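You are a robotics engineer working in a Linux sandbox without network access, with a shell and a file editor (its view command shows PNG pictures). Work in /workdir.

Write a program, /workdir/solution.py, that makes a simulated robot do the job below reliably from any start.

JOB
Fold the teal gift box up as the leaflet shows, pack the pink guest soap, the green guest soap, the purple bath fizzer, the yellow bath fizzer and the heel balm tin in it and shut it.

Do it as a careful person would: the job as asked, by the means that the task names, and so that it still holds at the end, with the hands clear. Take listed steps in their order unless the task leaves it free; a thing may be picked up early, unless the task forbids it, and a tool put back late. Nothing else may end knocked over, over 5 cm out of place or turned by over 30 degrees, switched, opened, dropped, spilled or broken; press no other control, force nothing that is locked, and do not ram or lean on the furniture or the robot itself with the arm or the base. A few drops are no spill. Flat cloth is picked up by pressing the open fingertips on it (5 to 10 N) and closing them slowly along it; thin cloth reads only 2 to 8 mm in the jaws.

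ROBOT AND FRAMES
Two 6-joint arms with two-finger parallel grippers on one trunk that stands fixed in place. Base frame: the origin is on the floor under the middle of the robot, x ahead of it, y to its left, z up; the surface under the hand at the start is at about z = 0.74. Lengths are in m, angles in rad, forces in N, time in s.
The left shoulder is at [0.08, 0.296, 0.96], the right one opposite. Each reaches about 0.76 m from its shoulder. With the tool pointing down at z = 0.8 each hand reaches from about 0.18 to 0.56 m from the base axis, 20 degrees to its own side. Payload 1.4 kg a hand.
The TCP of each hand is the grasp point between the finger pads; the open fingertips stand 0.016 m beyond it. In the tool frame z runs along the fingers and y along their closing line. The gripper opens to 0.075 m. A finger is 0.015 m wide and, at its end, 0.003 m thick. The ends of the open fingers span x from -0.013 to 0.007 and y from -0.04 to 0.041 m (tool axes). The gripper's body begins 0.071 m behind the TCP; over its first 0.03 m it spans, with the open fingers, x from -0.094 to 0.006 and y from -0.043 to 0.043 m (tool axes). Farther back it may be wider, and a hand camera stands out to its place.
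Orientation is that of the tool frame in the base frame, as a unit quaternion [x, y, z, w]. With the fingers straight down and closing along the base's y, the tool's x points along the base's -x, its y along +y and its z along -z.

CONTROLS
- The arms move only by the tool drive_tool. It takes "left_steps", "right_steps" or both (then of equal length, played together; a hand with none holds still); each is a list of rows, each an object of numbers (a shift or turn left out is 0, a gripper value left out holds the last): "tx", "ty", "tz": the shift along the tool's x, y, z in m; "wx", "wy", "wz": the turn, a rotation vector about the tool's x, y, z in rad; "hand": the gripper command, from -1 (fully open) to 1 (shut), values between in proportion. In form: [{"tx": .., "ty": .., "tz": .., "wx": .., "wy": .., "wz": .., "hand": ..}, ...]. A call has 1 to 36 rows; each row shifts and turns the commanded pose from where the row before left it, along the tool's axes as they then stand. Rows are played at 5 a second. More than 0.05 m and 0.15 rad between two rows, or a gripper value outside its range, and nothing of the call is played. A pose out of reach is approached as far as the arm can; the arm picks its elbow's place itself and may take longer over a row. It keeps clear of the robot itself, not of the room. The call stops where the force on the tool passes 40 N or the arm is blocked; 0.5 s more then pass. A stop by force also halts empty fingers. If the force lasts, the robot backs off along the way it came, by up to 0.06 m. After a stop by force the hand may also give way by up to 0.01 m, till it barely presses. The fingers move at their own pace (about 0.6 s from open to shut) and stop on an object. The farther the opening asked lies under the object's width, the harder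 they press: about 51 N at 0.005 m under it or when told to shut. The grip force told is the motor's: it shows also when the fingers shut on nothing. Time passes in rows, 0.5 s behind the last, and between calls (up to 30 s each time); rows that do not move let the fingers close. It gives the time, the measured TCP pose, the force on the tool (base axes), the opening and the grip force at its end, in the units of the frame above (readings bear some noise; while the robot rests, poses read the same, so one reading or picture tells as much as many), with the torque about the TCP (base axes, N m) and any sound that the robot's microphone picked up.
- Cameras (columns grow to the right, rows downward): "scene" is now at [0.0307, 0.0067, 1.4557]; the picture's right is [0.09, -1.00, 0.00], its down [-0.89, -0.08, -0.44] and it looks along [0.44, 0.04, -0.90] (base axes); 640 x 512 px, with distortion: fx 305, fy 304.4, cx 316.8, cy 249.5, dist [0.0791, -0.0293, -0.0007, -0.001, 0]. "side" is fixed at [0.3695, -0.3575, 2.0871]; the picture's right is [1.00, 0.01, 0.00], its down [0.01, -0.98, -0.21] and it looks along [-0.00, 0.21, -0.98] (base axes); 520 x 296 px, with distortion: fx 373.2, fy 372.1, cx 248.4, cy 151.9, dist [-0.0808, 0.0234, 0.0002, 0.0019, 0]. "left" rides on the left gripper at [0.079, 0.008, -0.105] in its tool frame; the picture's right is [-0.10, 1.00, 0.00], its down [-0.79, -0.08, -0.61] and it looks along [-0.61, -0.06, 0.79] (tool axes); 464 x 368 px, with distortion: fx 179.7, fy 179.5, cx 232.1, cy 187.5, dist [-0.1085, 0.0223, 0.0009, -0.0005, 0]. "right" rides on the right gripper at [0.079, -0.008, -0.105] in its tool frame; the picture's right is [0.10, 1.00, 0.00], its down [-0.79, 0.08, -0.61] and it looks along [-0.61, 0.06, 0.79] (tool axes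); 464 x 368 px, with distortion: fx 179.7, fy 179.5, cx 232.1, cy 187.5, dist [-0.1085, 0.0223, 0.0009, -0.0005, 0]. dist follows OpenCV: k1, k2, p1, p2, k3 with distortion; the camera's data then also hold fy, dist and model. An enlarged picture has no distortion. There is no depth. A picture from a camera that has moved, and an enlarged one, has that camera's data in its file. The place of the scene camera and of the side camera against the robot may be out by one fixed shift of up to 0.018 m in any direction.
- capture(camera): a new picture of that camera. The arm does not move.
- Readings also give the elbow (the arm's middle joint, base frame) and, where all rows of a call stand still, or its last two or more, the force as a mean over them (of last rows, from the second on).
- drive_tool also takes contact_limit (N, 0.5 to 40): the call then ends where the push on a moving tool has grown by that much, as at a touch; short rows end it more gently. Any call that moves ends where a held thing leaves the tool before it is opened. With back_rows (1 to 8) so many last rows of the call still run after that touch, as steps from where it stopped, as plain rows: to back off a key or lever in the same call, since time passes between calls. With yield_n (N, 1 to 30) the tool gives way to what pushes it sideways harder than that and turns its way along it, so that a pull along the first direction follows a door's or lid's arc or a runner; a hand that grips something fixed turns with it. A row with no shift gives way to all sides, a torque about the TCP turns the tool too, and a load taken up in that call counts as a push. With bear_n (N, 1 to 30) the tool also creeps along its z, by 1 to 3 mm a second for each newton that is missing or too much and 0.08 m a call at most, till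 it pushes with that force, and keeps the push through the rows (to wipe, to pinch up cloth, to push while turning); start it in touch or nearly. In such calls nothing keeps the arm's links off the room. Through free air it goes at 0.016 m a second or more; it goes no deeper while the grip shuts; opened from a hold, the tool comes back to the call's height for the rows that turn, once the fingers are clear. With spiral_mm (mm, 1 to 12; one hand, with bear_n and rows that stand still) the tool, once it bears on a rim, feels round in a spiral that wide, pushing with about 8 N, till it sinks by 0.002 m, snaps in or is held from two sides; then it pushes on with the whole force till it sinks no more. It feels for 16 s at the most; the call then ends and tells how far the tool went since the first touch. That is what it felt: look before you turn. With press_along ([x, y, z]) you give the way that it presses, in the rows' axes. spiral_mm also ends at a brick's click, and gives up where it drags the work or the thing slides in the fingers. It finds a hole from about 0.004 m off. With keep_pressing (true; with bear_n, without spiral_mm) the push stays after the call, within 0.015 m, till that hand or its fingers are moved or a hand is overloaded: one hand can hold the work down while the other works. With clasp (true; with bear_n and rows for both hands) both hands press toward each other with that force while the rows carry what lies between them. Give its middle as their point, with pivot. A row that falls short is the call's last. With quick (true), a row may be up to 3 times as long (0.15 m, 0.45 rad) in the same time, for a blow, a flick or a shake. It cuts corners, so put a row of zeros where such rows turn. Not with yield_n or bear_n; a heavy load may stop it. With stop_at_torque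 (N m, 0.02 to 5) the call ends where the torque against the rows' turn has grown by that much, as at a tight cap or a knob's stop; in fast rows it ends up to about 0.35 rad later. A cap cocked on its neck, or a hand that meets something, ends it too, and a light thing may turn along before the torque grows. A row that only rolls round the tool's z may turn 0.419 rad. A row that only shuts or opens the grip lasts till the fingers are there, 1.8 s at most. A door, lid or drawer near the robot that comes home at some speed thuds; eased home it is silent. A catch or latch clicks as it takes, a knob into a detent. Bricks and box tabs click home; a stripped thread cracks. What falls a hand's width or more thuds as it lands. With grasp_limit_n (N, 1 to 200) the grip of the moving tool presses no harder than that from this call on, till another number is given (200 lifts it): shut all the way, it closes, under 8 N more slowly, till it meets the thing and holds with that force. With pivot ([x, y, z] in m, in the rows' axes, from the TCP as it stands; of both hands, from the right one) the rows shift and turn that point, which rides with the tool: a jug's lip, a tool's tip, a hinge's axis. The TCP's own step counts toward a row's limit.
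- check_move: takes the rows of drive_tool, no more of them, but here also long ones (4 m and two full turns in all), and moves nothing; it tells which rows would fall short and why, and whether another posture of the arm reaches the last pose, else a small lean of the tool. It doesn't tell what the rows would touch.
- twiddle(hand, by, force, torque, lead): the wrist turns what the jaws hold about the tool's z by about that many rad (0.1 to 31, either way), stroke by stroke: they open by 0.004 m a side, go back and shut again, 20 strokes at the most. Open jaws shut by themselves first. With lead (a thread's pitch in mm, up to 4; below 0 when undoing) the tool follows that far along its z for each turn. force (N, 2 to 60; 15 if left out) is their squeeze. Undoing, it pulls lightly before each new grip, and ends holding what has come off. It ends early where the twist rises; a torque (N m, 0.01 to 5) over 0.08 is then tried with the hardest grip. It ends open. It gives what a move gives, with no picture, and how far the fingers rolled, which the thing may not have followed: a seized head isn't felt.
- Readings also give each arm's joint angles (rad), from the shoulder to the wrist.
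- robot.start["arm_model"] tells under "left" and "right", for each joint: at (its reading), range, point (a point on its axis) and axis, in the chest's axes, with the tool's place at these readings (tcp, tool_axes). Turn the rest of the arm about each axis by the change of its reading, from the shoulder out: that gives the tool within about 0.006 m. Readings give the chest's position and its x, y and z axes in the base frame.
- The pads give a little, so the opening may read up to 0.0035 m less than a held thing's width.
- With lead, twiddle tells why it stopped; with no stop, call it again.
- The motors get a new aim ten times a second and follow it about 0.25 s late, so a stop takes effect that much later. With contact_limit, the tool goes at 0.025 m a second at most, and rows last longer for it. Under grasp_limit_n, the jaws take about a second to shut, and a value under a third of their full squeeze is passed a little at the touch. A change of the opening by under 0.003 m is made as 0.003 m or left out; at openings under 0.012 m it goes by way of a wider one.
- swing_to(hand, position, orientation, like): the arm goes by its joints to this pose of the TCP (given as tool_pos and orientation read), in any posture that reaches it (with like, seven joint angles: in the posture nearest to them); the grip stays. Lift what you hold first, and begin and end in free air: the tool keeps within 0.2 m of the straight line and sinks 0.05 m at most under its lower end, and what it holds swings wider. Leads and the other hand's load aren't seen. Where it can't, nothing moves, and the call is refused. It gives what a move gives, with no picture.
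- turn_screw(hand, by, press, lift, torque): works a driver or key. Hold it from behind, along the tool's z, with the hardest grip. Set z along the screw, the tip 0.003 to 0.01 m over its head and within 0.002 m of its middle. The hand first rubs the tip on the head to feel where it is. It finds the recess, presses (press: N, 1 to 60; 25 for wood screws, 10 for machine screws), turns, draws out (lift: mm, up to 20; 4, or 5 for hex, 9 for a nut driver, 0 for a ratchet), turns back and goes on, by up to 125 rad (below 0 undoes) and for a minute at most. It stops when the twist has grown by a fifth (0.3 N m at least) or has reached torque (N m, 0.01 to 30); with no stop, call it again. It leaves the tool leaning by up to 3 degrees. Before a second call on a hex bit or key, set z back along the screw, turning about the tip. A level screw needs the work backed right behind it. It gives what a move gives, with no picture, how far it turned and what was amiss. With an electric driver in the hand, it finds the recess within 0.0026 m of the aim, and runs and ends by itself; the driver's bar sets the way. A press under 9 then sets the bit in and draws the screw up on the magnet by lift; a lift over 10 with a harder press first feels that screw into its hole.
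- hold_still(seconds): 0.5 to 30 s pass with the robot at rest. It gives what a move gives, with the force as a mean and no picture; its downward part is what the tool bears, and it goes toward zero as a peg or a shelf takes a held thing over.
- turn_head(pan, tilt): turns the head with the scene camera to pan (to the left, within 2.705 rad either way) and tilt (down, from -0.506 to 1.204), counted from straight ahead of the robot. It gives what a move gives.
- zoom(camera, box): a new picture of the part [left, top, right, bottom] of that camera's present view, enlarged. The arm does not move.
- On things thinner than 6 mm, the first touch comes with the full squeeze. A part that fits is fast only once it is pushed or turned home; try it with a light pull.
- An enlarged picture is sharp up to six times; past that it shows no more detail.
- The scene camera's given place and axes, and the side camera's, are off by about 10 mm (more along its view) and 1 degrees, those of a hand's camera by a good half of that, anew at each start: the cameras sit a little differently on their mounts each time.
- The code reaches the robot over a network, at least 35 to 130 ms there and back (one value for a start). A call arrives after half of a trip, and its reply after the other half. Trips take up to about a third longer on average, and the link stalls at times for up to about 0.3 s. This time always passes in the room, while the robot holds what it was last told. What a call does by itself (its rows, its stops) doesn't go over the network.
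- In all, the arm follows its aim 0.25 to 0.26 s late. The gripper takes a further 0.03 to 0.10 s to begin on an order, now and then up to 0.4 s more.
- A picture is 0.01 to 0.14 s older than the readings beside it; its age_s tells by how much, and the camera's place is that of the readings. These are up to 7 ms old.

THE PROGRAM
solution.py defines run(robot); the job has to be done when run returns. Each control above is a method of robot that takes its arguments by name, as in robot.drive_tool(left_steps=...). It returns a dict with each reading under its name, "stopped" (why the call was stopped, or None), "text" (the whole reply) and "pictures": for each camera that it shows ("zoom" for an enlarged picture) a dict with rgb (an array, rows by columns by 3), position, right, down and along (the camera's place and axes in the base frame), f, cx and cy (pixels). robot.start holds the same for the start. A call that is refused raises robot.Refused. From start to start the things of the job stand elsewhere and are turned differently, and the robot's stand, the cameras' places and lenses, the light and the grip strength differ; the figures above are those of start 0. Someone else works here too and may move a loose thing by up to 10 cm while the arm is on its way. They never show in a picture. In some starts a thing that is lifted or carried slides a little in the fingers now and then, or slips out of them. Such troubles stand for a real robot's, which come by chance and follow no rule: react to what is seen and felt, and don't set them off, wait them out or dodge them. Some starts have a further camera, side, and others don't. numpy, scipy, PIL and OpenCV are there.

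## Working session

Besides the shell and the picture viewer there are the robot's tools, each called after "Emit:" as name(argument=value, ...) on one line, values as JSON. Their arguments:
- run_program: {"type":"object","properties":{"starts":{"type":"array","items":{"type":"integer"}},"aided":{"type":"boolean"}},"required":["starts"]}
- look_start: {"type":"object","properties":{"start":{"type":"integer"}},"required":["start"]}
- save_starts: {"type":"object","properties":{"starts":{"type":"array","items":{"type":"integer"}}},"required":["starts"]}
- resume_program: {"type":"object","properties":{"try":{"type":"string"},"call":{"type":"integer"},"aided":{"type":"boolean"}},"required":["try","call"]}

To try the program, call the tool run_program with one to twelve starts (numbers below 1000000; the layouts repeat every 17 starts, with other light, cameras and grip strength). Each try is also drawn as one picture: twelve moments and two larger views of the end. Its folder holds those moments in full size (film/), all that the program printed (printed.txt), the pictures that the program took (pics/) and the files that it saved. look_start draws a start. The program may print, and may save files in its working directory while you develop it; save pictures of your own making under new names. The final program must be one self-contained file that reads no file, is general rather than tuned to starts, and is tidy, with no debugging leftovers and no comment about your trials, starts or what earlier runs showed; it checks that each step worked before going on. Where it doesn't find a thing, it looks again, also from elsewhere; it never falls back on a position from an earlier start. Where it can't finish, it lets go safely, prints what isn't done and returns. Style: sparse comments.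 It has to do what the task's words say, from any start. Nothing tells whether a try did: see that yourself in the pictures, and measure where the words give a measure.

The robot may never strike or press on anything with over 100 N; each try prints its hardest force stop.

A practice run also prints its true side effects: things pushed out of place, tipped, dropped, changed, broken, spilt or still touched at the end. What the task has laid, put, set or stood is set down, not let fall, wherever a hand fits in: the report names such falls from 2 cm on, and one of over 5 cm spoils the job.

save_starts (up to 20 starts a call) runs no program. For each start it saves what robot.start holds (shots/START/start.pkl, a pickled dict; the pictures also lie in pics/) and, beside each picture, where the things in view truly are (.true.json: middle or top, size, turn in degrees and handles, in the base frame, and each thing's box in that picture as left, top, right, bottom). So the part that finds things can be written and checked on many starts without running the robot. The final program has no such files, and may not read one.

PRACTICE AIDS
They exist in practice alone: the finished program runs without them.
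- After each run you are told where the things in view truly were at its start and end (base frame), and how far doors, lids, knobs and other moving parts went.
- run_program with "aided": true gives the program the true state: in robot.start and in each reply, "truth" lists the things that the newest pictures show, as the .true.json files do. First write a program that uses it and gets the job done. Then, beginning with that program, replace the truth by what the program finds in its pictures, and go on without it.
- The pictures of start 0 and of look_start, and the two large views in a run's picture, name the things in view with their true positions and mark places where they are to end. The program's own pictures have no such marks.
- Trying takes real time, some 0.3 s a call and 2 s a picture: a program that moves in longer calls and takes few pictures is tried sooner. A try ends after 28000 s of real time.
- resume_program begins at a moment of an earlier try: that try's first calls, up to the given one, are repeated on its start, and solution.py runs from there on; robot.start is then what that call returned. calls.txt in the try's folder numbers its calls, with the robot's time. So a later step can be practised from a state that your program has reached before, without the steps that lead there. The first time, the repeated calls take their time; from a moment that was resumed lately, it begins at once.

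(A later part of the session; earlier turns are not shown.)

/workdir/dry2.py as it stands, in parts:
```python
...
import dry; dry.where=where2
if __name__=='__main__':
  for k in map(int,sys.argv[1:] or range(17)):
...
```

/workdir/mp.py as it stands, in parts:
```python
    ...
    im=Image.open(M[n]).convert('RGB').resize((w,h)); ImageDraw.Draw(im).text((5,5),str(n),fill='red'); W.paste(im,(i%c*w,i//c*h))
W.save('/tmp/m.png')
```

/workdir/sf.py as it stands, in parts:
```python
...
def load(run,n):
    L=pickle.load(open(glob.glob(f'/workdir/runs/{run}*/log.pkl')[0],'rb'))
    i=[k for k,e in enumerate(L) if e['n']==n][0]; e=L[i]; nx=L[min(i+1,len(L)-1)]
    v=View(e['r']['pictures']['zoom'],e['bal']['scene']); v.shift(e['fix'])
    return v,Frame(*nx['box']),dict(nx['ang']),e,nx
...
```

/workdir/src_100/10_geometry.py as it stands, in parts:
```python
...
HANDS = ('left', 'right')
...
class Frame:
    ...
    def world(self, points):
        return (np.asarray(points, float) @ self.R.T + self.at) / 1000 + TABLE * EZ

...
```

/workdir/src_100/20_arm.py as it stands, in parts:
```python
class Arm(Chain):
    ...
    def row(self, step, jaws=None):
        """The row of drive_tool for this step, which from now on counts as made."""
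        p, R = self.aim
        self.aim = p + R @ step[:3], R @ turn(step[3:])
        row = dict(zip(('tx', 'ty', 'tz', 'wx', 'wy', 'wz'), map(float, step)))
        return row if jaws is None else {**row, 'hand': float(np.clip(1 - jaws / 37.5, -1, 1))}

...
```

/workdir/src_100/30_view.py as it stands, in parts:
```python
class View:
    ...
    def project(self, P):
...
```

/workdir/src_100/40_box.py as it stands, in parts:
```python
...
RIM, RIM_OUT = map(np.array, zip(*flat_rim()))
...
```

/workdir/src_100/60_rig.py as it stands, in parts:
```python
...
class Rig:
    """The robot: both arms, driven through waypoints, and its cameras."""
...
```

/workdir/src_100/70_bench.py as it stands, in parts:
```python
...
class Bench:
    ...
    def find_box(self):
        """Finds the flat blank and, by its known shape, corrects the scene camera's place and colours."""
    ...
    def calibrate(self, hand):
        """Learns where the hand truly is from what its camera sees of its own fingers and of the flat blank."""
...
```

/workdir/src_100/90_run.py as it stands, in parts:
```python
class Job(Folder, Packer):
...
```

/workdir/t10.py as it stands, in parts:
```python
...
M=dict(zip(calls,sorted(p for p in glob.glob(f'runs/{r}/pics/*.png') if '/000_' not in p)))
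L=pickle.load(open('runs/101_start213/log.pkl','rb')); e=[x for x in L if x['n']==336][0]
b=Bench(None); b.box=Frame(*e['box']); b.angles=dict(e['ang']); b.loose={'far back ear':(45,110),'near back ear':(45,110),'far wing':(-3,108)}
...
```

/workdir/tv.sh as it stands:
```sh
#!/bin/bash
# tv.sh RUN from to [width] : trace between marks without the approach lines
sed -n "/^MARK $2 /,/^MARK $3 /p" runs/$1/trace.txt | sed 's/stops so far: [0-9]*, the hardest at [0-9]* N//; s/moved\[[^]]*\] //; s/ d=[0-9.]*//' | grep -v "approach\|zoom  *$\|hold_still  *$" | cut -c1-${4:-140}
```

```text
truly, at the start (base frame, m): teal gift box middle [0.41, -0.134, 0.741], turned -175.0 degrees; pink guest soap middle [0.31, 0.22, 0.753], turned -87.0 degrees; teal gift box inside top [0.41, -0.136, 0.743], turned -175.0 degrees; green guest soap middle [0.392, 0.138, 0.753], turned -87.0 degrees; purple bath fizzer middle [0.31, 0.138, 0.753], turned -90.0 degrees; yellow bath fizzer middle [0.392, 0.22, 0.753], turned -90.0 degrees; heel balm tin middle [0.472, 0.18, 0.753], turned -90.0 degrees; teal gift box right side middle [0.293, -0.144, 0.741], turned to 0.0 degrees (shut 90.0, open 0.0); teal gift box right front ear middle [0.285, -0.036, 0.741], turned to -0.0 degrees (shut 90.0, open 0.0); teal gift box front wall middle [0.401, -0.027, 0.741], turned to -0.0 degrees (shut 90.0, open 0.0); teal gift box wall top middle [0.399, 0.002, 0.741], turned to -0.0 degrees (shut 90.0, open 0.0); teal gift box right back ear middle [0.302, -0.25, 0.741], turned to 0.0 degrees (shut 90.0, open 0.0); teal gift box inner wall middle [0.397, 0.03, 0.741], turned to -0.0 degrees (shut 90.0, open 0.0); teal gift box back wall middle [0.419, -0.241, 0.741], turned to -0.0 degrees (shut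 90.0, open 0.0); soap tray middle [0.39, 0.18, 0.745], turned -90.0 degrees; teal gift box left side middle [0.527, -0.124, 0.741], turned to 0.0 degrees (shut 90.0, open 0.0)
truly, at the end (base frame, m): teal gift box middle [0.399, -0.085, 0.741], turned 180.0 degrees; pink guest soap middle [0.365, -0.056, 0.752], turned -90.0 degrees; teal gift box inside top [0.398, -0.087, 0.743], turned 180.0 degrees; green guest soap middle [0.433, -0.056, 0.752], turned -90.0 degrees; purple bath fizzer middle [0.398, -0.12, 0.752], turned -89.0 degrees; yellow bath fizzer middle [0.347, -0.11, 0.752], turned -89.0 degrees; heel balm tin middle [0.448, -0.109, 0.752], turned -89.0 degrees; soap tray middle [0.39, 0.18, 0.745], turned -90.0 degrees; yellow t-shirt middle [0.659, 0.399, 0.782], its own corners (two of the hem, then the upper outer ends) [[0.659, 0.473, 0.745], [0.673, 0.4, 0.745], [0.566, 0.346, 0.745], [0.744, 0.449, 0.745]], the middle of its top edge [0.65, 0.32, 0.751], 19% lying open; small washing basket middle [0.66, 0.4, 0.782], turned 180.0 degrees; teal gift box wall top middle [0.399, -0.006, 0.792], turned to 91.4 degrees (shut 90.0, open 0.0); teal gift box right front ear middle [0.336, -0.006, 0.767], turned to 89.6 degrees (shut 90.0, open 0.0); teal gift box front wall middle [0.399, -0.003, 0.767], turned to 89.4 degrees (shut 90.0, open 0.0); teal gift box inner wall middle [0.399, -0.01, 0.767], turned to 87.8 degrees (shut 90.0, open 0.0); teal gift box lid flap middle [0.399, -0.015, 0.765], turned to 85.0 degrees (shut 90.0, open 0.0); teal gift box left front ear middle [0.461, -0.007, 0.767], turned to 89.6 degrees (shut 90.0, open 0.0)
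truly, parts that move: teal gift box right side turns from 90 (shut) to 0 (open) degrees: 0 at the start, 0 to 141.2 on the way, 89.7 at the end; teal gift box right front ear turns from 90 (shut) to 0 (open) degrees: -0 at the start, -10.6 to 150 on the way, 89.6 at the end; teal gift box front wall turns from 90 (shut) to 0 (open) degrees: -0 at the start, -0.1 to 91.1 on the way, 89.4 at the end; teal gift box wall top turns from 90 (shut) to 0 (open) degrees: -0 at the start, -0.3 to 100.2 on the way, 91.4 at the end; teal gift box right back ear turns from 90 (shut) to 0 (open) degrees: 0 at the start, -10.8 to 148.9 on the way, 89.5 at the end; teal gift box inner wall turns from 90 (shut) to 0 (open) degrees: -0 at the start, -0 to 106.3 on the way, 87.8 at the end; teal gift box back wall turns from 90 (shut) to 0 (open) degrees: -0 at the start, -0.8 to 90.4 on the way, 87.7 at the end; teal gift box left side turns from 90 (shut) to 0 (open) degrees: 0 at the start, 0 to 144.8 on the way, 89.7 at the end
1@62 2@63 3@162 4@207 5@232 6@266 7@377 8@405 9@484 10@534 11@536

start 322: the program ran to its end; ended at 1168 s after 614 calls; force stops 0; side effects: none; picture: runs/104_start322/film.png
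truly, at the start (base frame, m): teal gift box middle [0.395, -0.282, 0.741], turned 162.0 degrees; pink guest soap middle [0.309, 0.174, 0.753], turned -89.0 degrees; teal gift box inside top [0.395, -0.284, 0.743], turned 162.0 degrees; green guest soap middle [0.388, 0.089, 0.753], turned -89.0 degrees; purple bath fizzer middle [0.306, 0.093, 0.753], turned -92.0 degrees; yellow bath fizzer middle [0.391, 0.171, 0.753], turned -92.0 degrees; heel balm tin middle [0.469, 0.128, 0.753], turned -92.0 degrees; soap tray middle [0.388, 0.131, 0.745], turned -92.0 degrees; teal gift box right front ear middle [0.316, -0.144, 0.741], turned to -0.0 degrees (shut 90.0, open 0.0); teal gift box right side middle [0.284, -0.247, 0.741], turned to 0.0 degrees (shut 90.0, open 0.0); teal gift box wall top middle [0.437, -0.152, 0.741], turned to -0.0 degrees (shut 90.0, open 0.0); teal gift box front wall middle [0.428, -0.18, 0.741], turned to -0.0 degrees (shut 90.0, open 0.0); teal gift box inner wall middle [0.445, -0.125, 0.741], turned to -0.0 degrees (shut 90.0, open 0.0); teal gift box right back ear middle [0.251, -0.348, 0.741], turned to 0.0 degrees (shut 90.0, open 0.0); teal gift box left front ear middle [0.539, -0.215, 0.741], turned to -0.0 degrees (shut 90.0, open 0.0); teal gift box back wall middle [0.363, -0.384, 0.741], turned to -0.0 degrees (shut 90.0, open 0.0)
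truly, at the end (base frame, m): teal gift box middle [0.4, -0.092, 0.741], turned -179.0 degrees; pink guest soap middle [0.365, -0.066, 0.752], turned -89.0 degrees; green guest soap middle [0.435, -0.064, 0.752], turned -89.0 degrees; purple bath fizzer middle [0.399, -0.129, 0.752], turned -91.0 degrees; yellow bath fizzer middle [0.35, -0.122, 0.752], turned -90.0 degrees; heel balm tin middle [0.448, -0.117, 0.752], turned -91.0 degrees; soap tray middle [0.388, 0.131, 0.745], turned -92.0 degrees; yellow t-shirt middle [0.659, 0.349, 0.782], its own corners (two of the hem, then the upper outer ends) [[0.659, 0.423, 0.745], [0.673, 0.35, 0.745], [0.566, 0.296, 0.745], [0.744, 0.399, 0.745]], the middle of its top edge [0.65, 0.27, 0.751], 19% lying open; small washing basket middle [0.66, 0.35, 0.782], turned 180.0 degrees; teal gift box wall top middle [0.398, -0.014, 0.792], turned to 91.8 degrees (shut 90.0, open 0.0); teal gift box right front ear middle [0.336, -0.015, 0.767], turned to 89.6 degrees (shut 90.0, open 0.0); teal gift box front wall middle [0.398, -0.01, 0.767], turned to 89.4 degrees (shut 90.0, open 0.0); teal gift box inner wall middle [0.398, -0.018, 0.767], turned to 87.4 degrees (shut 90.0, open 0.0); teal gift box lid flap middle [0.398, -0.022, 0.765], turned to 85.0 degrees (shut 90.0, open 0.0); teal gift box right back ear middle [0.338, -0.172, 0.767], turned to 89.5 degrees (shut 90.0, open 0.0); teal gift box left front ear middle [0.46, -0.013, 0.767], turned to 89.6 degrees (shut 90.0, open 0.0)
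truly, parts that move: teal gift box right front ear turns from 90 (shut) to 0 (open) degrees: -0 at the start, -6.1 to 149.8 on the way, 89.6 at the end; teal gift box right side turns from 90 (shut) to 0 (open) degrees: 0 at the start, 0 to 138.8 on the way, 89.7 at the end; teal gift box wall top turns from 90 (shut) to 0 (open) degrees: -0 at the start, -0.3 to 96.9 on the way, 91.8 at the end; teal gift box front wall turns from 90 (shut) to 0 (open) degrees: -0 at the start, -0.1 to 91.4 on the way, 89.4 at the end; teal gift box inner wall turns from 90 (shut) to 0 (open) degrees: -0 at the start, -0 to 107.4 on the way, 87.4 at the end; teal gift box right back ear turns from 90 (shut) to 0 (open) degrees: 0 at the start, -6.3 to 148.4 on the way, 89.5 at the end; teal gift box left front ear turns from 90 (shut) to 0 (open) degrees: -0 at the start, -10.7 to 149 on the way, 89.6 at the end; teal gift box back wall turns from 90 (shut) to 0 (open) degrees: -0 at the start, -0.3 to 90.5 on the way, 87.7 at the end
1@62 2@63 3@180 4@224 5@244 6@281 7@450 8@477 9@565 10@612 11@614

start 323: the program ran to its end; ended at 1020 s after 535 calls; force stops 0; side effects: none; picture: runs/104_start323/film.png
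truly, at the start (base frame, m): teal gift box middle [0.372, -0.137, 0.741], turned 171.0 degrees; pink guest soap middle [0.31, 0.22, 0.753], turned -87.0 degrees; teal gift box inside top [0.372, -0.139, 0.743], turned 171.0 degrees; green guest soap middle [0.392, 0.138, 0.753], turned -87.0 degrees; purple bath fizzer middle [0.31, 0.138, 0.753], turned -90.0 degrees; yellow bath fizzer middle [0.392, 0.22, 0.753], turned -90.0 degrees; heel balm tin middle [0.472, 0.18, 0.753], turned -90.0 degrees; soap tray middle [0.39, 0.18, 0.745], turned -90.0 degrees; teal gift box front wall middle [0.389, -0.031, 0.741], turned to -0.0 degrees (shut 90.0, open 0.0); teal gift box right side middle [0.256, -0.118, 0.741], turned to 0.0 degrees (shut 90.0, open 0.0); teal gift box right front ear middle [0.273, -0.012, 0.741], turned to -0.0 degrees (shut 90.0, open 0.0); teal gift box wall top middle [0.393, -0.002, 0.741], turned to -0.0 degrees (shut 90.0, open 0.0); teal gift box inner wall middle [0.398, 0.026, 0.741], turned to -0.0 degrees (shut 90.0, open 0.0); teal gift box back wall middle [0.355, -0.243, 0.741], turned to -0.0 degrees (shut 90.0, open 0.0); teal gift box right back ear middle [0.239, -0.224, 0.741], turned to 0.0 degrees (shut 90.0, open 0.0); teal gift box left side middle [0.488, -0.155, 0.741], turned to 0.0 degrees (shut 90.0, open 0.0)
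truly, at the end (base frame, m): teal gift box middle [0.397, -0.092, 0.741], turned -179.0 degrees; pink guest soap middle [0.36, -0.066, 0.752], turned -90.0 degrees; green guest soap middle [0.432, -0.064, 0.752], turned -89.0 degrees; purple bath fizzer middle [0.396, -0.127, 0.752], turned -86.0 degrees; yellow bath fizzer middle [0.344, -0.117, 0.752], turned -88.0 degrees; heel balm tin middle [0.443, -0.117, 0.752], turned -89.0 degrees; soap tray middle [0.39, 0.18, 0.745], turned -90.0 degrees; teal gift box wall top middle [0.396, -0.014, 0.792], turned to 92.1 degrees (shut 90.0, open 0.0); yellow t-shirt middle [0.659, 0.4, 0.782], its own corners (two of the hem, then the upper outer ends) [[0.659, 0.473, 0.745], [0.673, 0.4, 0.745], [0.566, 0.346, 0.745], [0.744, 0.449, 0.745]], the middle of its top edge [0.65, 0.32, 0.751], 19% lying open; teal gift box front wall middle [0.396, -0.011, 0.767], turned to 89.4 degrees (shut 90.0, open 0.0); teal gift box inner wall middle [0.396, -0.018, 0.767], turned to 87.1 degrees (shut 90.0, open 0.0); small washing basket middle [0.66, 0.4, 0.782], turned -180.0 degrees; teal gift box lid flap middle [0.396, -0.022, 0.765], turned to 85.0 degrees (shut 90.0, open 0.0); teal gift box left front ear middle [0.458, -0.013, 0.767], turned to 89.6 degrees (shut 90.0, open 0.0)
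truly, parts that move: teal gift box front wall turns from 90 (shut) to 0 (open) degrees: -0 at the start, -0.1 to 91.1 on the way, 89.4 at the end; teal gift box right side turns from 90 (shut) to 0 (open) degrees: 0 at the start, 0 to 143.9 on the way, 89.7 at the end; teal gift box right front ear turns from 90 (shut) to 0 (open) degrees: -0 at the start, -16.5 to 149.7 on the way, 89.6 at the end; teal gift box wall top turns from 90 (shut) to 0 (open) degrees: -0 at the start, -0.3 to 100.1 on the way, 92.1 at the end; teal gift box inner wall turns from 90 (shut) to 0 (open) degrees: -0 at the start, -0 to 107.2 on the way, 87.1 at the end; teal gift box back wall turns from 90 (shut) to 0 (open) degrees: -0 at the start, -0.3 to 90.5 on the way, 87.7 at the end; teal gift box right back ear turns from 90 (shut) to 0 (open) degrees: 0 at the start, -16.8 to 147 on the way, 89.5 at the end; teal gift box left side turns from 90 (shut) to 0 (open) degrees: 0 at the start, 0 to 142 on the way, 90.3 at the end
1@62 2@63 3@150 4@196 5@215 6@249 7@373 8@400 9@485 10@533 11@535

start 324: the program ran to its end; ended at 1083 s after 567 calls; force stops 1, the hardest at 40 N; side effects: none; picture: runs/104_start324/film.png
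truly, at the start (base frame, m): teal gift box middle [0.427, -0.32, 0.741], turned 178.0 degrees; pink guest soap middle [0.6, -0.019, 0.753], turned 95.0 degrees; teal gift box inside top [0.427, -0.322, 0.743], turned 178.0 degrees; green guest soap middle [0.516, 0.061, 0.753], turned 95.0 degrees; purple bath fizzer middle [0.598, 0.063, 0.753], turned 92.0 degrees; yellow bath fizzer middle [0.518, -0.021, 0.753], turned 92.0 degrees; heel balm tin middle [0.437, 0.017, 0.753], turned 92.0 degrees; teal gift box right front ear middle [0.315, -0.208, 0.741], turned to -0.0 degrees (shut 90.0, open 0.0); teal gift box right side middle [0.31, -0.315, 0.741], turned to 0.0 degrees (shut 90.0, open 0.0); teal gift box front wall middle [0.432, -0.213, 0.741], turned to -0.0 degrees (shut 90.0, open 0.0); teal gift box wall top middle [0.433, -0.184, 0.741], turned to -0.0 degrees (shut 90.0, open 0.0); teal gift box inner wall middle [0.434, -0.156, 0.741], turned to -0.0 degrees (shut 90.0, open 0.0); teal gift box right back ear middle [0.306, -0.422, 0.741], turned to 0.0 degrees (shut 90.0, open 0.0); teal gift box back wall middle [0.423, -0.427, 0.741], turned to -0.0 degrees (shut 90.0, open 0.0); teal gift box left front ear middle [0.548, -0.218, 0.741], turned to -0.0 degrees (shut 90.0, open 0.0); teal gift box left side middle [0.544, -0.325, 0.741], turned to 0.0 degrees (shut 90.0, open 0.0)
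truly, at the end (base frame, m): teal gift box middle [0.399, -0.169, 0.741], turned -180.0 degrees; pink guest soap middle [0.362, -0.138, 0.752], turned 89.0 degrees; teal gift box inside top [0.399, -0.171, 0.743], turned -180.0 degrees; green guest soap middle [0.433, -0.137, 0.752], turned 93.0 degrees; purple bath fizzer middle [0.394, -0.207, 0.752], turned 92.0 degrees; yellow bath fizzer middle [0.347, -0.197, 0.752], turned 86.0 degrees; heel balm tin middle [0.449, -0.194, 0.752], turned 91.0 degrees; teal gift box right back ear middle [0.336, -0.248, 0.767], turned to 89.5 degrees (shut 90.0, open 0.0); teal gift box back wall middle [0.399, -0.252, 0.767], turned to 88.0 degrees (shut 90.0, open 0.0); soap tray middle [0.514, 0.02, 0.745], turned 90.0 degrees; teal gift box left back ear middle [0.462, -0.247, 0.767], turned to 89.5 degrees (shut 90.0, open 0.0); yellow t-shirt middle [0.708, 0.261, 0.782], its own corners (two of the hem, then the upper outer ends) [[0.713, 0.334, 0.745], [0.722, 0.261, 0.745], [0.611, 0.214, 0.745], [0.796, 0.304, 0.745]], the middle of its top edge [0.694, 0.182, 0.751], 19% lying open; small washing basket middle [0.709, 0.262, 0.782], turned 176.0 degrees
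truly, parts that move: teal gift box right front ear turns from 90 (shut) to 0 (open) degrees: -0 at the start, -13.4 to 150.3 on the way, 89.6 at the end; teal gift box right side turns from 90 (shut) to 0 (open) degrees: 0 at the start, 0 to 142.6 on the way, 89.6 at the end; teal gift box front wall turns from 90 (shut) to 0 (open) degrees: -0 at the start, -0.1 to 91 on the way, 89.4 at the end; teal gift box wall top turns from 90 (shut) to 0 (open) degrees: -0 at the start, -0.3 to 97.2 on the way, 90.5 at the end; teal gift box inner wall turns from 90 (shut) to 0 (open) degrees: -0 at the start, -0 to 103 on the way, 88.7 at the end; teal gift box right back ear turns from 90 (shut) to 0 (open) degrees: 0 at the start, -13.7 to 149.6 on the way, 89.5 at the end; teal gift box back wall turns from 90 (shut) to 0 (open) degrees: -0 at the start, -0.7 to 90.5 on the way, 88 at the end; teal gift box left front ear turns from 90 (shut) to 0 (open) degrees: -0 at the start, -20.1 to 148.8 on the way, 89.6 at the end
1@62 2@69 3@158 4@198 5@225 6@260 7@392 8@419 9@505 10@553 11@567
```

```bash
cd /workdir; python sm.py 104; python ro.py 104 | cut -c1-200
```

```text
104_start310 ||LWWsBBsLWWB|Leeee|C|RhK|LWWBFsLWWBFLWBs|UP!|kpkpk!kpkpkp|TD|| flapmax 110 lid ['94'] {'back': '89', 'lid': '94'} ['back88', 'lid96']
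104_start311 |y|LWWBsBsLWWB|Leeee|C|RhK|LWBsLLWWBLWBs|UP!|kpkpkpkpkp|TD|xy| flapmax 110 lid ['95'] {'back': '88', 'lid': '95'} ['back87', 'lid96']
104_start314 |y|LWWBsBsLWWB|Leeee|C|RhK|LWWBFsLWWBLWBs|UP!|kpkpkpkpkp|TD|xy| flapmax 108 lid ['95'] {'back': '87', 'lid': '95'} ['back87', 'lid96']
104_start315 ||LLLLLLLLLLLL flapmax 0 lid [] {'back': '-', 'lid': '-'} ['d=0.2', 'ns1']
104_start317 ||LWWBsBsLWWB|Le!eeee|sC|RhK|LWBsLWWBFLWBs|UP!|kpkpk!kpkpkp|TD|| flapmax 105 lid ['95'] {'back': '88', 'lid': '95'} ['back87', 'lid96']
104_start318 |y|LWWBsBsLWWB|Leeee|C|RhK|LWBsLWWBLWBs|UP!|kpkpkpkpkp|TD|xy| flapmax 110 lid ['93'] {'back': '87', 'lid': '93'} ['back87', 'lid96']
104_start319 ||LWWBsLWWBBs|Leeee|C|RhK|LWWBFsLWWBFLWBs|UP!|kpkpkpkpkp|TD|| flapmax 108 lid ['94'] {'back': '88', 'lid': '94'} ['back88', 'lid96']
104_start320 ||LWWBsBsLWBB|Leeee|C|RhK|LWWBFsLWWBFLWWs|UP!|kpkpkpkpkp|TD|| flapmax 103 lid ['95'] {'back': '87', 'lid': '95'} ['back87', 'lid96']
104_start321 ||LWWBsBsLWB|Leeee|sC|RhK|LWBsLWWBLWs|UP!|kpkpkpkpkp|TD|| flapmax 102 lid ['95'] {'back': '88', 'lid': '95'} ['back87', 'lid96']
104_start322 ||LWWsLWWBBsBB|Leeee|C|RhK|LWWBFsLWWBFLWBs|UP!|kpkpkpkpkp|TD|| flapmax 110 lid ['95'] {'back': '88', 'lid': '95'} ['back87', 'lid96']
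104_start323 ||LWWBsLWBs|Leeee|C|RhK|LWBsLWWBLWWs|UP!|kpkpkpkpkp|TD|| flapmax 108 lid ['95'] {'back': '87', 'lid': '95'} ['back87', 'lid96']
104_start324 |y|LWBsL!LWBB|Leeee|sC|RhK|LWBsLWWBFLWBs|UP!|kpkpkpkpkp|TD|xy| flapmax 105 lid ['94'] {'back': '89', 'lid': '94'} ['back88', 'lid96']
     #113 lift r 12 (right hand): F at 40 
104:310 o87,37 F7,-3 88/51/18 e93|o84,40 F6,-1 91/51/18 e102|o83,35 F3,4 91/53/29 e99|o83,33 F8,9 91/54/50 e97|o82,33 F4,9 91/56/50 e96|o87,9 F-0,8 88/96/47 e90|o84,10 F2,2 89/97/63 e90
104:311 o86,39 F5,-2 89/48/19 e94|o84,42 F6,2 92/47/19 e106|o84,36 F3,2 92/52/29 e102|o83,38 F8,11 92/47/46 e101|o83,39 F7,14 92/49/45 e101|o82,39 F7,16 91/50/46 e101|o82,38 F7,17 91/49/50 e101|o74,43
104:314 o86,38 F6,-2 91/52/18 e98|o85,41 F8,-0 91/52/18 e102|o86,34 F2,2 91/58/25 e98|o85,34 F6,9 91/57/45 e97|o85,34 F6,8 91/58/47 e97|o92,9 F1,8 89/97/50 e90|o85,16 F-2,2 89/97/61 e90
104:315 
104:317 o86,38 F4,-2 88/53/18 e93|o83,41 F5,1 92/52/18 e102|o83,34 F3,1 91/55/27 e98|o82,34 F6,8 91/55/46 e97|o82,34 F1,8 91/58/44 e97|o90,8 F0,9 88/97/52 e90|o84,14 F2,2 89/97/61 e90
104:318 o88,36 F7,-3 87/52/20 e95|o85,39 F5,-1 91/50/20 e102|o85,33 F3,2 91/60/29 e102|o84,38 F-1,2 89/64/34 e98|o82,33 F3,8 91/65/38 e100|o87,11 F-3,3 88/96/43 e90|o83,13 F2,3 89/97/62 e90
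104:319 o87,37 F5,-3 88/53/20 e93|o84,39 F5,-1 92/51/20 e103|o86,31 F-0,-0 88/66/31 e93|o84,24 F2,4 89/84/32 e92|o84,22 F0,5 89/97/56 e90
104:320 o86,37 F5,-2 91/49/19 e97|o85,38 F6,-2 91/49/20 e97|o85,32 F1,1 91/62/27 e98|o85,27 F3,4 91/76/35 e95|o83,23 F2,4 89/97/55 e90
104:321 o87,37 F5,-4 88/55/17 e92|o84,39 F6,-2 91/54/17 e99|o86,31 F3,1 86/70/28 e92|o85,22 F1,4 87/88/33 e90|o82,22 F-5,2 89/97/59 e90
104:322 o86,38 F6,-2 90/48/19 e94|o85,40 F6,-4 91/48/19 e101|o85,34 F3,2 91/56/28 e99|o84,34 F6,8 91/56/46 e97|o84,34 F4,10 91/58/46 e97|o93,9 F0,7 88/97/51 e90|o85,15 F2,2 89/97/63 e90
104:323 o85,37 F6,-2 89/55/18 e94|o83,40 F4,-2 91/54/18 e97|o83,34 F1,2 91/60/25 e98|o82,34 F2,6 91/60/44 e97|o82,33 F4,8 91/61/44 e96|o90,9 F1,7 89/97/50 e90|o83,14 F1,3 89/97/61 e90
104:324 o87,37 F5,-3 88/52/18 e92|o85,39 F6,-1 91/51/18 e99|o85,32 F1,1 90/64/27 e97|o84,31 F4,4 90/72/36 e94|o86,18 F0,2 88/95/35 e90|o84,18 F2,2 89/97/59 e90
```

```bash
cd /workdir; ./tv.sh 104_start315 2 3 130 | head -24; grep "learn" runs/104_start315/trace.txt | tail -9; echo; ./tv.sh 101_start213 2 3 130 | head -16; ./tv.sh 104_start311 5 6 150 | sed -n 7,19p
```

```text
MARK 2 63 t 87.4
#69 lift  r -121,-41,14 e=-1,-1,12 F=0,0,29 w=56.8/0  
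#70 lift  r -128,-38,14 e=-10,2,12 F=-6,1,31 w=33.6/2  
#71 lift  r -104,-40,16 e=12,-0,-2 F=-4,0,21 w=0.4/0 [463,-98,30 t0]  
#72 lift  r -123,-39,69 e=-3,1,-5 F=1,1,-1 w=57.6/0 [467,-98,30 t0]  
   fit 501,-80,31 err[ 0.2 -0.6  0. ] mis=0.001 ns0
#79 lift  r -121,-40,14 e=-2,-0,12 F=2,0,30 w=57.2/0  
#80 lift  r -131,-38,15 e=-13,2,12 F=-7,1,30 w=29.2/11  
#81 lift  r -107,-39,15 e=8,1,-2 F=-5,-0,20 w=0.0/0  
#82 lift  r -120,-40,70 e=1,0,-4 F=2,1,-2 w=57.6/0 [473,-97,30 t0]  
   fit 508,-78,31 err[0.5 0.1 0.2] mis=0.003 ns1
#89 lift  r -120,-42,15 e=-1,-2,13 F=1,1,30 w=57.6/0  
#90 lift  r -130,-40,15 e=-12,0,12 F=-3,2,30 w=30.4/12 [474,-97,30 t0]  
#91 lift  r -105,-41,15 e=10,-1,-1 F=-4,0,20 w=0.0/0 [473,-97,30 t0]  
#92 lift  r -122,-40,71 e=-1,-0,-3 F=-0,1,-2 w=57.6/0 [477,-96,30 t0]  
   fit 512,-77,31 err[ 0.5 -0.   0.4] mis=0.002 ns1
#99 lift  r -121,-41,15 e=-2,-1,13 F=1,-0,28 w=57.2/0  
#100 lift  r -130,-40,15 e=-12,-0,13 F=-6,2,30 w=31.2/2  
#101 lift  r -106,-41,15 e=10,-1,-1 F=-4,-0,20 w=0.0/0 [477,-95,30 t0]  
#102 lift  r -122,-39,69 e=-2,1,-5 F=-0,0,-2 w=57.6/0 [482,-94,30 t0]  
   fit 516,-76,31 err[-0.1 -0.6  0.2] mis=0.003 ns1
#109 lift  r -120,-41,16 e=-1,-1,14 F=1,1,29 w=57.2/0  
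#110 lift  r -129,-38,16 e=-11,2,13 F=-5,1,30 w=32.0/5  
#111 lift  r -105,-41,15 e=11,-1,-1 F=-3,-0,20 w=0.0/18  
   learn [30.4 13.8 -0.8  0.4 -1.8  1.2] [ 0.  0. -0.  0. -0.  0.]
   learn [ 2.1 -5.8 -1.  -0.5 -0.  -0.1] [ 0.1 -0.2 -0.1 -0.   0.  -0. ]
   learn [-3.1  7.4 -2.8  0.1 -0.6  0.1] [-0.6  1.2 -1.9 -0.3 -0.3  0. ]
   learn [-11.3   9.8  61.5 -80. ] [ 0.   2.5  0.7 -3. ]
   learn [  5.6 -17.  -12.9  -0.1  -5.8  -2.3] [-0.4 -5.7 -3.5  0.  -2.2 -0.8]
   learn [16.7 24.1 -5.8 -5.4  2.8 -0.4] [ 1.4  4.4  3.  -1.   1.2 -0.6]
   learn [  1.3 -28.4  -2.4   1.8  -0.4   0.3] [  0.1 -18.5  -1.9   0.8  -0.5   0.5]
   learn [  9.5 -12.5  -7.    0.8  -3.4  -0.9] [ 5.1 -9.8 -5.5  0.6 -2.  -0.4]
   learn [20.7 25.3  0.4  2.4 -0.2  0.6] [15.3 21.7  2.1  1.7  0.5  0.8]

MARK 2 63 t 85.8
#68 lift  r -118,-39,6 e=1,1,4 F=3,0,22 w=56.8/0  
#69 lift  r -119,-40,6 e=-1,0,3 F=-8,1,21 w=46.4/14 [462,-99,30 t0]  
#70 lift  r -114,-39,21 e=1,1,3 F=-6,0,21 w=46.4/16 ns=34 
#71 lift  r -121,-40,72 e=-1,0,-2 F=-1,-0,-2 w=57.4/0 ns=10 
   fit 468,-108,29 err[ 0.4 -0.2  0.1] mis=0.000 ns11
#77 wedge  r -117,-39,6 e=1,1,2 F=-3,2,5 w=64.4/0  
#78 wedge  r -117,-38,8 e=0,2,4 F=-1,0,6 w=41.5/11 [464,-98,30 t0] ns=14 
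#79 wedge  r -112,-38,23 e=-2,2,8 F=-3,0,21 w=40.0/9 [465,-98,30 t0] ns=44 
#80 wedge  r -115,-39,71 e=-3,1,-3 F=-2,0,-2 w=65.0/0 [465,-97,30 t0] ns=15 
   fit 471,-106,29 err[ 0.5 -0.8  0. ] mis=0.000 ns16
#87 wedge  r -116,-39,6 e=1,1,2 F=-2,-0,5 w=63.8/0 [466,-97,30 t0]  
#88 wedge  r -117,-39,8 e=1,1,4 F=-1,0,6 w=43.2/8 [467,-97,30 t0] ns=18 
#89 wedge  r -110,-38,22 e=-0,2,6 F=-1,0,21 w=42.6/12 ns=48 
#90 wedge  r -114,-38,71 e=-1,2,-3 F=0,-0,-2 w=63.5/0 ns=23 
   fit 473,-105,29 err[-0.1  0.1  0.1] mis=0.001 ns23
#253 roll_over  l -11,65,60 e=-1,1,3 F=0,6,2 w=51.9/2 [390,-207,-1 t0] front=92 ffe=106 nfe=106 
#254 roll_over  l -10,65,51 e=-0,-0,1 F=-0,3,2 w=49.0/0 inner=29 ffe=102 nfe=102 top=52 
#255 roll_over  l -9,63,49 e=1,-1,15 F=-3,8,11 w=45.0/9 inner=46 top=47 
#256 roll_over  l -9,63,50 e=1,-1,16 F=-2,7,14 w=44.8/7 top=49 
#257 roll_over  l -9,63,50 e=1,-2,16 F=-2,7,16 w=44.5/6  
#258 roll_over  l -9,62,49 e=1,-2,15 F=-1,7,17 w=44.3/5 inner=50 ns=84 
#259 roll_over  l -1,56,55 e=9,-9,21 F=-0,2,1 w=43.3/1 [394,-216,-2 t0] front=85 inner=45 ffe=90 nfe=91 top=59 stopped in row 2 (left hand): the held 
#260 roll_over  l -16,70,20 e=-6,6,-14 F=3,-3,14 w=44.5/6 r 4,-48,7 e=5,-3,3 F=2,1,28 w=0.0/37 front=89 inner=64 nfe=90 ns=89 top=92 
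#261 roll_over  l -18,65,15 e=-8,-6,-6 F=-0,-1,2 w=27.4/1 r 6,-47,7 e=6,-2,3 F=0,-1,19 w=0.0/37 inner=66 top=94 
#262 draw_home  l -19,76,13 e=-9,-2,-4 F=-2,1,1 w=8.6/50 [392,-211,-2 t0] front=90 inner=104 top=77 
#263 seat_tabs  l -19,76,14 e=-9,-2,-3 F=1,-1,5 w=8.9/18  
#264 seat_tabs  r 75,64,80 e=-4,-4,-13 F=-8,-1,0 w=0.0/37 fs=89 
#265 seat_tabs swing_to r 79,68,90 e=-1,-1,-2 F=-2,-0,-1 w=0.0/37  
```

```bash
cd /workdir && cat src/20_arm.py | sed -n '1,/def compliance/p'; sed -n '/^def fit_camera/,/^class /p' src/40_box.py; python - <<'E'
import glob,re,numpy as np
for d in sorted(glob.glob('runs/09[49]*')+glob.glob('runs/10[14]*')):
    T=[l for l in open(d+'/trace.txt') if l.startswith('   learn')]
    R=[np.array(re.findall(r'\[([^\]]*)\]',l)[1].split(),float) for l in T]
    print(d.split('start')[1]+':',' '.join(f'{np.linalg.norm(r[:3]):.0f}' if len(r)==6 else '|' for r in R),end=';  ')
E
```

```text
class Arm(Chain):
    """One arm, with a model of how far its hand truly is from where it is read.

    The error is linear in joint offsets, a shift and lean of the arm's foot, sag under its own
    weight, link lengths, and the seat of the hand camera."""

    MASSES = np.array([1.47, 0.98, 0.47, 0.40, 0.65])
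    STIFFNESS = np.array([80.0, 80.0, 80.0, 10.0, 10.0, 10.0])
    FLEX = np.array([0.0025, 0.0011, 0.0014, 0.005, 0.006, 0.003])
    BULGES = ((0.087, 0, -0.117), 0.048), ((-0.046, 0, -0.169), 0.08)
    TRUNK_CORNER = 0.148, 0.848
    OWN = 17
    strain = np.zeros(6)

    def __init__(self, name, start):
        super().__init__(start['arm_model'][name], np.array(start['chest position']))
        self.name = name
        self.shoulder = self.points[0].copy()
        self.forget()
        self.update(start)
        self.aim = self.read

    def forget(self):
        self.info = np.eye(self.OWN + 6)
        self.sum = np.zeros(self.OWN + 6)
        self.sum[11:15] = 1.0
        self.error = self.sum.copy()

    def update(self, reply):
        h = self.name
        self.read = (np.array(reply[h + '_tool_pos']), Rot.from_quat(reply[h + '_orientation']).as_matrix())
        self.q = np.array(reply[h + '_joint angles'])[self.keep]
        self.force = np.array(reply.get(h + '_mean force', reply[h + '_contact_force']))
        self.width = reply[h + '_grip_width']

    def basis(self, q):
        p, R, P, A = self.forward(q)
        centres = np.array([(P[1] + P[2]) / 2, (P[2] + P[3]) / 2, P[4], P[5], p + R @ [-0.04, 0, -0.08]])
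        weights = np.outer(self.MASSES, [0, 0, -9.81])
        load = [np.cross(centres[j - 1:] - P[j], weights[j - 1:]).sum(0) @ A[j] for j in range(1, 5)]
        J = np.vstack([np.cross(A, p - P).T, A.T])
        E = np.eye(3)
        return np.c_[0.03 * J,
                     np.vstack([E * [0.03, 0.03, 0.015], 0 * E]),
                     0.02 * np.vstack([np.cross(E, p - P[0]).T, E])[:, :2],
                     J[:, 1:5] * load * [0.0008, 0.001, 0.003, 0.003],
                     0.004 * np.vstack([np.c_[P[2] - P[1], P[3] - P[2]], np.zeros((3, 2))])]

    def offset(self, q):
        d = self.basis(q) @ self.error[:self.OWN]
        return d[:3], turn(d[3:])

    @property
    def pose(self):
        """Where the TCP truly is."""
        d, D = self.offset(self.q)
        (at, Q), (to, S) = self.forward(self.q)[:2], self.forward(self.q - self.strain)[:2]
        return self.read[0] + d + to - at, S @ Q.T @ D @ self.read[1]

    @property
    def tip(self):
        p, R = self.pose
        return p + R @ TIP

    def aim_for(self, p, R, q, push=None, point=TIP):
        """The command that truly brings the TCP to this pose and makes the tip push with this force,
        the joint angles there and the shortfall."""
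        for _ in range(2):
            d, D = self.offset(q)
            aim = p - d, D.T @ R
            q, miss = self.inverse(*aim, q)
        self.strain = np.zeros(6)
        if push is not None and np.any(push):
            at, Q, P, A = self.forward(q)
            torque = np.cross(A, at + Q @ point - P) @ push
            self.strain = torque * self.FLEX
            to, S = self.forward(q + torque / self.STIFFNESS + self.strain)[:2]
            aim = aim[0] + to - at, S @ Q.T @ aim[1]
        return aim, q, miss

    def aim_tip(self, point, R, q, push, finger):
        """The command for the fingertips, and its joint angles. At the wrist's limit, the fingers lean outward."""
        for lean in (*range(0, 32, 2), 0):
            S = about(np.cross(point - self.shoulder, EZ), lean) @ R
            aim, there, miss = self.aim_for(point - S @ TIP, S, q, push, TIP + finger / 1000 * EY)
            if miss < 0.001:
                break
        return aim, there

    def reaches(self, frame, at):
        """Whether the arm gets there with some reach to spare and with the hand off the trunk."""
        R, strain = frame.R @ at.turn, self.strain
        p = frame.world(at.point) - R @ TIP
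        (aim, S), q, _ = self.aim_for(p, R, self.at, frame.R @ at.push, TIP + at.finger / 1000 * EY)
        miss = self.aim_for(p + 0.015 * unit((p - self.shoulder) * (1, 1, 0)), R, q)[2]
        self.strain = strain
        return miss < 0.001 and all(np.linalg.norm(np.maximum((aim + S @ middle)[::2] - self.TRUNK_CORNER, 0)) > radius
                                    for middle, radius in self.BULGES)

    def compliance(self, point):
def fit_camera(view, frame):
    """Shifts the view till it sees the flat blank's edge where that lies; gives the shift's covariance, or None."""
    points, outside = frame.world(RIM), frame.world(RIM + RIM_OUT)
    onward = frame.world(RIM + 0.1 * np.cross(RIM_OUT, EZ))
    contrast, hue, first = view.rgb[..., 2] - view.rgb[..., 0], blueness(view.rgb), view.moved

    def find_edge(reach):
        uv, seen = view.project(points)
        across = (view.project(onward)[0] - uv)[:, ::-1] * (1, -1)
        across *= (np.sign(((view.project(outside)[0] - uv) * across).sum(1))
                   / (np.linalg.norm(across, axis=1) + 1e-12))[:, None]
        s = np.arange(-reach - 3, reach + 3.01, 0.5)
        lines = uv[:, None] + s[:, None] * across[:, None]
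        level, tint = sample(contrast, lines), sample(hue, lines)
        step = level[:, 4:-8] - level[:, 8:-4]
        clean = step * ((tint[:, :-12] > 0.12) & (tint[:, 12:] < -0.08))
        i, k = np.arange(len(uv)), np.clip(clean.argmax(1), 1, step.shape[1] - 2)
        a, b, c = step[i, k - 1], step[i, k], step[i, k + 1]
        peak = s[k + 6] + 0.5 * np.clip(0.5 * (a - c) / np.minimum(a - 2 * b + c, -1e-6), -1, 1)
        keep = seen & (clean[i, k] > 15)
        return points[keep], (uv + peak[:, None] * across)[keep], across[keep]

    def misses(shift, found, pixels, across, slack):
        view.shift(shift)
        return np.r_[((view.project(found)[0] - pixels) * across).sum(1),
                     (shift - first) * np.repeat([50, 10], 3) * slack]

    for dx, dy in ((0, 0), (1, 0), (-1, 0), (0, 1), (0, -1), (1, 1), (1, -1), (-1, 1), (-1, -1)):
        view.shift(first + np.r_[0.03 * dx, 0.03 * dy, np.zeros(4)])
        for reach in (40, 25, 18, 12, 8, 5, 3, 3):
            fit = least_squares(misses, view.moved, args=(*find_edge(reach), reach / 6), loss='cauchy',
                                f_scale=max(0.4, reach / 6), x_scale=0.01)
            view.shift(fit.x)
        if np.sum(abs(fit.fun[:-6]) < 1) > max(40, 0.8 * len(find_edge(15)[0])):
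            return 0.5 * np.linalg.inv(fit.jac.T @ fit.jac)
    view.shift(first)
    return None


def render(view, frame, angles):
    """Which pixels of an enlarged picture the box would make teal; its cut edges are not."""
    B, o = view.R.T @ frame.R, view.R.T @ (frame.world([0, 0, 0]) - view.p) * 1000
    placed = {name: (B @ R, B @ t + o) for name, (R, t) in fold(angles).items()}
    h, w = view.rgb.shape[:2]
    nearness, teal = np.zeros((2, h, w), np.float32)
    us, vs = np.float32((np.arange(w) - view.cx) / view.f), np.float32((np.arange(h) - view.cy) / view.f)
    for name, corners, normal, printed, rank in FACES:
        R, t = placed[name]
        P, n = corners @ R.T + t, R @ normal
        if n @ P[0] > -1:
            continue
        uv = P[:, :2] / P[:, 2:] * view.f + (view.cx, view.cy)
        (u0, v0), (u1, v1) = np.maximum(uv.min(0), 0).astype(int), np.minimum(uv.max(0) + 2, (w, h)).astype(int)
        if u1 <= u0 or v1 <= v0:
            continue
        mask = np.zeros((v1 - v0, u1 - u0), np.uint8)
        cv2.fillPoly(mask, [np.rint((uv - (u0, v0)) * 16).astype(np.int32)], 1, shift=4)
        a, b, c = np.float32(n / (n @ P[0]) * rank)
        own, others = (a * us[u0:u1] + (b * vs[v0:v1] + c)[:, None]) * mask, nearness[v0:v1, u0:u1]
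        teal[v0:v1, u0:u1][own > others] = printed
        np.maximum(others, own, out=others)
    return teal


class BoxFit:
18: 0 0 | 0 1 0 0 1 | 1 2 2 2;  23: 0 0 0 | 1 2 1 0 0 | 1 5 1 1 2;  26: 0 0 0 | 1 1 1 0 1 | 1 4 1 1 2;  30: 0 0 1 | 0 1 1 0 0 0 | 2 5 1 4 1;  31: 0 0 0 | 1 1 1 0 0 1 | 1 5 0 1 3;  32: 0 0 1 | 1 1 2 0 0 | 2 1 1 1 1;  33: 0 0 | 1 1 1 0 0 0 | 2 1 1 3 3;  37: 0 0 1 | 1 1 2 0 0 1 | 1 1 3 2 1;  19: 0 0 0 | 1 1 2 0 0 0 | 2 1 2 1 2;  22: 0 1 0 | 1 1 1 0 0 1 | 1 2 2 2 2;  24: 0 0 0 | 1 1 1 0 0 2 | 1 2 0 2 2;  25: 0 1 0 | 2 1 1 0 0 1 | 2 2 2 3 3;  27: 0 0 0 | 1 0 0 0 2 | 2 1 2 3 2;  29: 0 1 0 | 1 1 1 0 0 1 | 1 1 2 3 2;  35: 0 1 0 | 1 1 1 0 0 1 | 2 1 1 3;  40: 0 0 0 | 1 1 1 0 0 1 | 1 4 1 1 1;  43: 0 0 0 | 1 0 1 0 1 | 1 2 1 2 1;  54: 0 1 | 1 1 2 0 0 1 | 1 1 2 3 1;  208: 0 0 0 | 1 1 3 0 0 | 2 1 2 2 2;  213: 0 0 0 | 1 1 1 0 0 2 | 1 5 1 1 2;  216: 0 1 0 | 1 1 1 0 0 1 | 1 0 1 3 3;  310: 0 0 1 | 1 1 2 0 0 1 | 2 1 2 2 2;  311: 0 0 0 | 0 1 2 0 0 1 | 1 1 2 2 2;  314: 0 0 1 | 1 1 2 0 0 1 | 1 2 2 2 2;  315: 0 0 1 | 1 1 1 0 0 2 | 7 6 19 12 27;  317: 0 0 1 | 1 1 1 0 0 1 | 1 1 1 1 2;  318: 0 1 0 | 1 1 1 0 0 2 | 2 1 1 4 2;  319: 0 0 0 | 2 1 1 0 0 1 | 1 2 2 3 2;  320: 0 0 1 | 1 1 1 0 0 0 | 1 1 1 1 1;  321: 0 0 0 | 1 1 1 0 0 0 | 1 2 1 1 2;  322: 0 0 | 2 1 1 0 0 0 | 2 1 1 3 2;  323: 0 0 1 | 2 1 1 0 0 0 | 1 1 2 1 1;  324: 0 1 0 | 1 1 1 0 0 1 | 2 1 2 3 2;  
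```

```bash
cd /workdir && sed -n '/def place_camera/,$p' src/20_arm.py; grep -n "def learn\|def camera_basis\|def place_camera" src/20_arm.py; sed -n '/def learn(/,/def /p' src/20_arm.py | head -8; sed -n '/^class View/,/^def /p' src/30_view.py; ls shots | tr '\n' ' '
```

```text
    def place_camera(self, view):
        view.shift(self.camera_basis(view) @ self.error)

    def learn(self, A, y, cov):
        W = np.linalg.inv(cov)
        self.info += A.T @ W @ A
        self.sum += A.T @ W @ y
        self.error = np.linalg.solve(self.info, self.sum)

    def learn_seat(self, view, pixels):
        """Takes in where the hand camera sees the tips of its own open fingers."""
        p, R = self.read
        corners = p + np.array([[0.0062, s * (self.width / 2 + 0.0013), 0.0157] for s in (-1, 1)]) @ R.T
        seat = self.camera_basis(view)
        seat[:, :self.OWN] = 0

        def seen(e):
            view.shift(seat @ e)
            return view.project(corners)[0].ravel()

        e = np.zeros(len(self.error))
        for _ in range(3):
            A = np.array([(seen(e + 0.01 * d) - seen(e)) / 0.01 for d in np.eye(len(e))]).T
            y = pixels.ravel() - seen(e) + A @ e
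            e = np.linalg.solve(A.T @ A + 0.2 * np.eye(len(e)), A.T @ y)
        self.learn(A, y, np.eye(4) * (view.f / 900) ** 2)
118:    def camera_basis(self, view):
124:    def place_camera(self, view):
127:    def learn(self, A, y, cov):
133:    def learn_seat(self, view, pixels):
    def learn(self, A, y, cov):
        W = np.linalg.inv(cov)
        self.info += A.T @ W @ A
        self.sum += A.T @ W @ y
        self.error = np.linalg.solve(self.info, self.sum)

    def learn_seat(self, view, pixels):
class View:
    """A picture and the camera that took it."""

    def __init__(self, picture, balance=1.0):
        self.rgb = np.float32(np.asarray(picture['rgb']) * balance)
        self.f, self.cx, self.cy = picture['f'], picture['cx'], picture['cy']
        self.fy = picture.get('fy', self.f)
        self.dist = np.array(picture.get('dist', np.zeros(5)), float)
        u, _, vt = np.linalg.svd(np.c_[picture['right'], picture['down'], picture['along']])
        self.given = np.array(picture['position'], float), u @ vt
        self.shift(np.zeros(6))

    def shift(self, d):
        self.moved = np.array(d)
        self.p, self.R = self.given[0] + d[:3], turn(d[3:]) @ self.given[1]

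    def project(self, P):
        d = (np.atleast_2d(P) - self.p) @ self.R
        z = np.maximum(d[:, 2], 1e-3)
        x, y = d[:, 0] / z, d[:, 1] / z
        r2 = x * x + y * y
        k1, k2, p1, p2, _ = self.dist
        k = 1 + k1 * r2 + k2 * r2 * r2
        u = self.cx + self.f * (x * k + 2 * p1 * x * y + p2 * (r2 + 2 * x * x))
        v = self.cy + self.fy * (y * k + p1 * (r2 + 2 * y * y) + 2 * p2 * x * y)
        h, w = self.rgb.shape[:2]
        return np.c_[u, v], (d[:, 2] > 0.02) & (r2 < 4) & (u > 2) & (v > 2) & (u < w - 3) & (v < h - 3)


def blueness(rgb):
0 1 10 11 12 13 14 15 16 2 3 4 5 6 7 8 9 
```

```bash
cd /workdir && cat > t11.py <<'E'
# t11.py RUN... : replay the calibration from a log
import pickle,sys,glob,json,os
os.environ['OMP_NUM_THREADS']='1'
exec(''.join(open(f).read() for f in sorted(glob.glob(os.environ.get('SRC','src')+'/*.py'))))
np.set_printoptions(precision=1,suppress=True,linewidth=200)
def go(d):
    L=pickle.load(open(d+'/log.pkl','rb'))[:70]
    class R:
        start=pickle.load(open(f'shots/{int(d.split("start")[1])%17}/start.pkl','rb')); i=0; Refused=KeyError
        def __getattr__(s,name):
            def f(**k):
                if name=='drive_tool' and L[s.i]['name']!=name: return L[s.i-1]['r']
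                while L[s.i]['name']!=name: s.i+=1
                s.i+=1; return L[s.i-1]['r']
            return f
    global fit_camera
    old=fit_camera; ims=[]; out=[]
    def fc(view,frame):
        first=view.moved; c=old(view,frame); im=np.clip(view.rgb,0,255).astype(np.uint8).copy()
        uv,seen=view.project(frame.world(RIM))
        for p in uv[seen]: cv2.circle(im,tuple(np.int32(p)),1,(255,0,0) if c is not None else (255,255,0),-1)
        ims.append(cv2.resize(im,(380,300)))
        out.append(None if c is None else (np.sqrt(np.linalg.eigvalsh(c[:3,:3])[-1])*1000,np.linalg.norm((view.moved-first)[:3])*1000,np.degrees(np.linalg.norm((view.moved-first)[3:]))))
        return c
    fit_camera=fc
    j=Job(Rig(R())); j.find_box()
    try:
        for h in HANDS: j.calibrate(h)
    except Exception as e: print(repr(e))
    fit_camera=old
    return j,ims,out
if __name__=='__main__':
  for d in sys.argv[1:]:
    j,ims,out=go('runs/'+d)
    print(d,' | '.join('-' if o is None else '%.1f %.0f %.1f'%o for o in out[7:]))
  cv2.imwrite('/tmp/m.png',np.vstack([np.hstack(ims[7:11]),np.hstack(ims[11:15])])[...,::-1])
E
python t11.py 101_start213 099_start43 104_start315
```

```text
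101_start213 0.8 11 3.5 | 1.0 1 0.8 | 1.4 8 0.6 | 0.4 3 0.4 | 1.6 7 0.6 | 0.8 2 0.1 | 1.6 2 0.2 | 0.7 3 0.3
099_start43 0.7 20 3.0 | - | 1.5 5 0.4 | 0.4 4 0.4 | 1.4 6 0.5 | 0.8 2 0.2 | 1.5 2 0.2 | 1.3 2 0.5
104_start315 0.8 33 2.2 | 1.3 6 0.5 | 1.8 8 0.6 | 0.3 22 6.2 | 1.0 30 6.1 | 0.8 29 1.9 | 1.7 17 3.6 | 1.0 33 2.5
```

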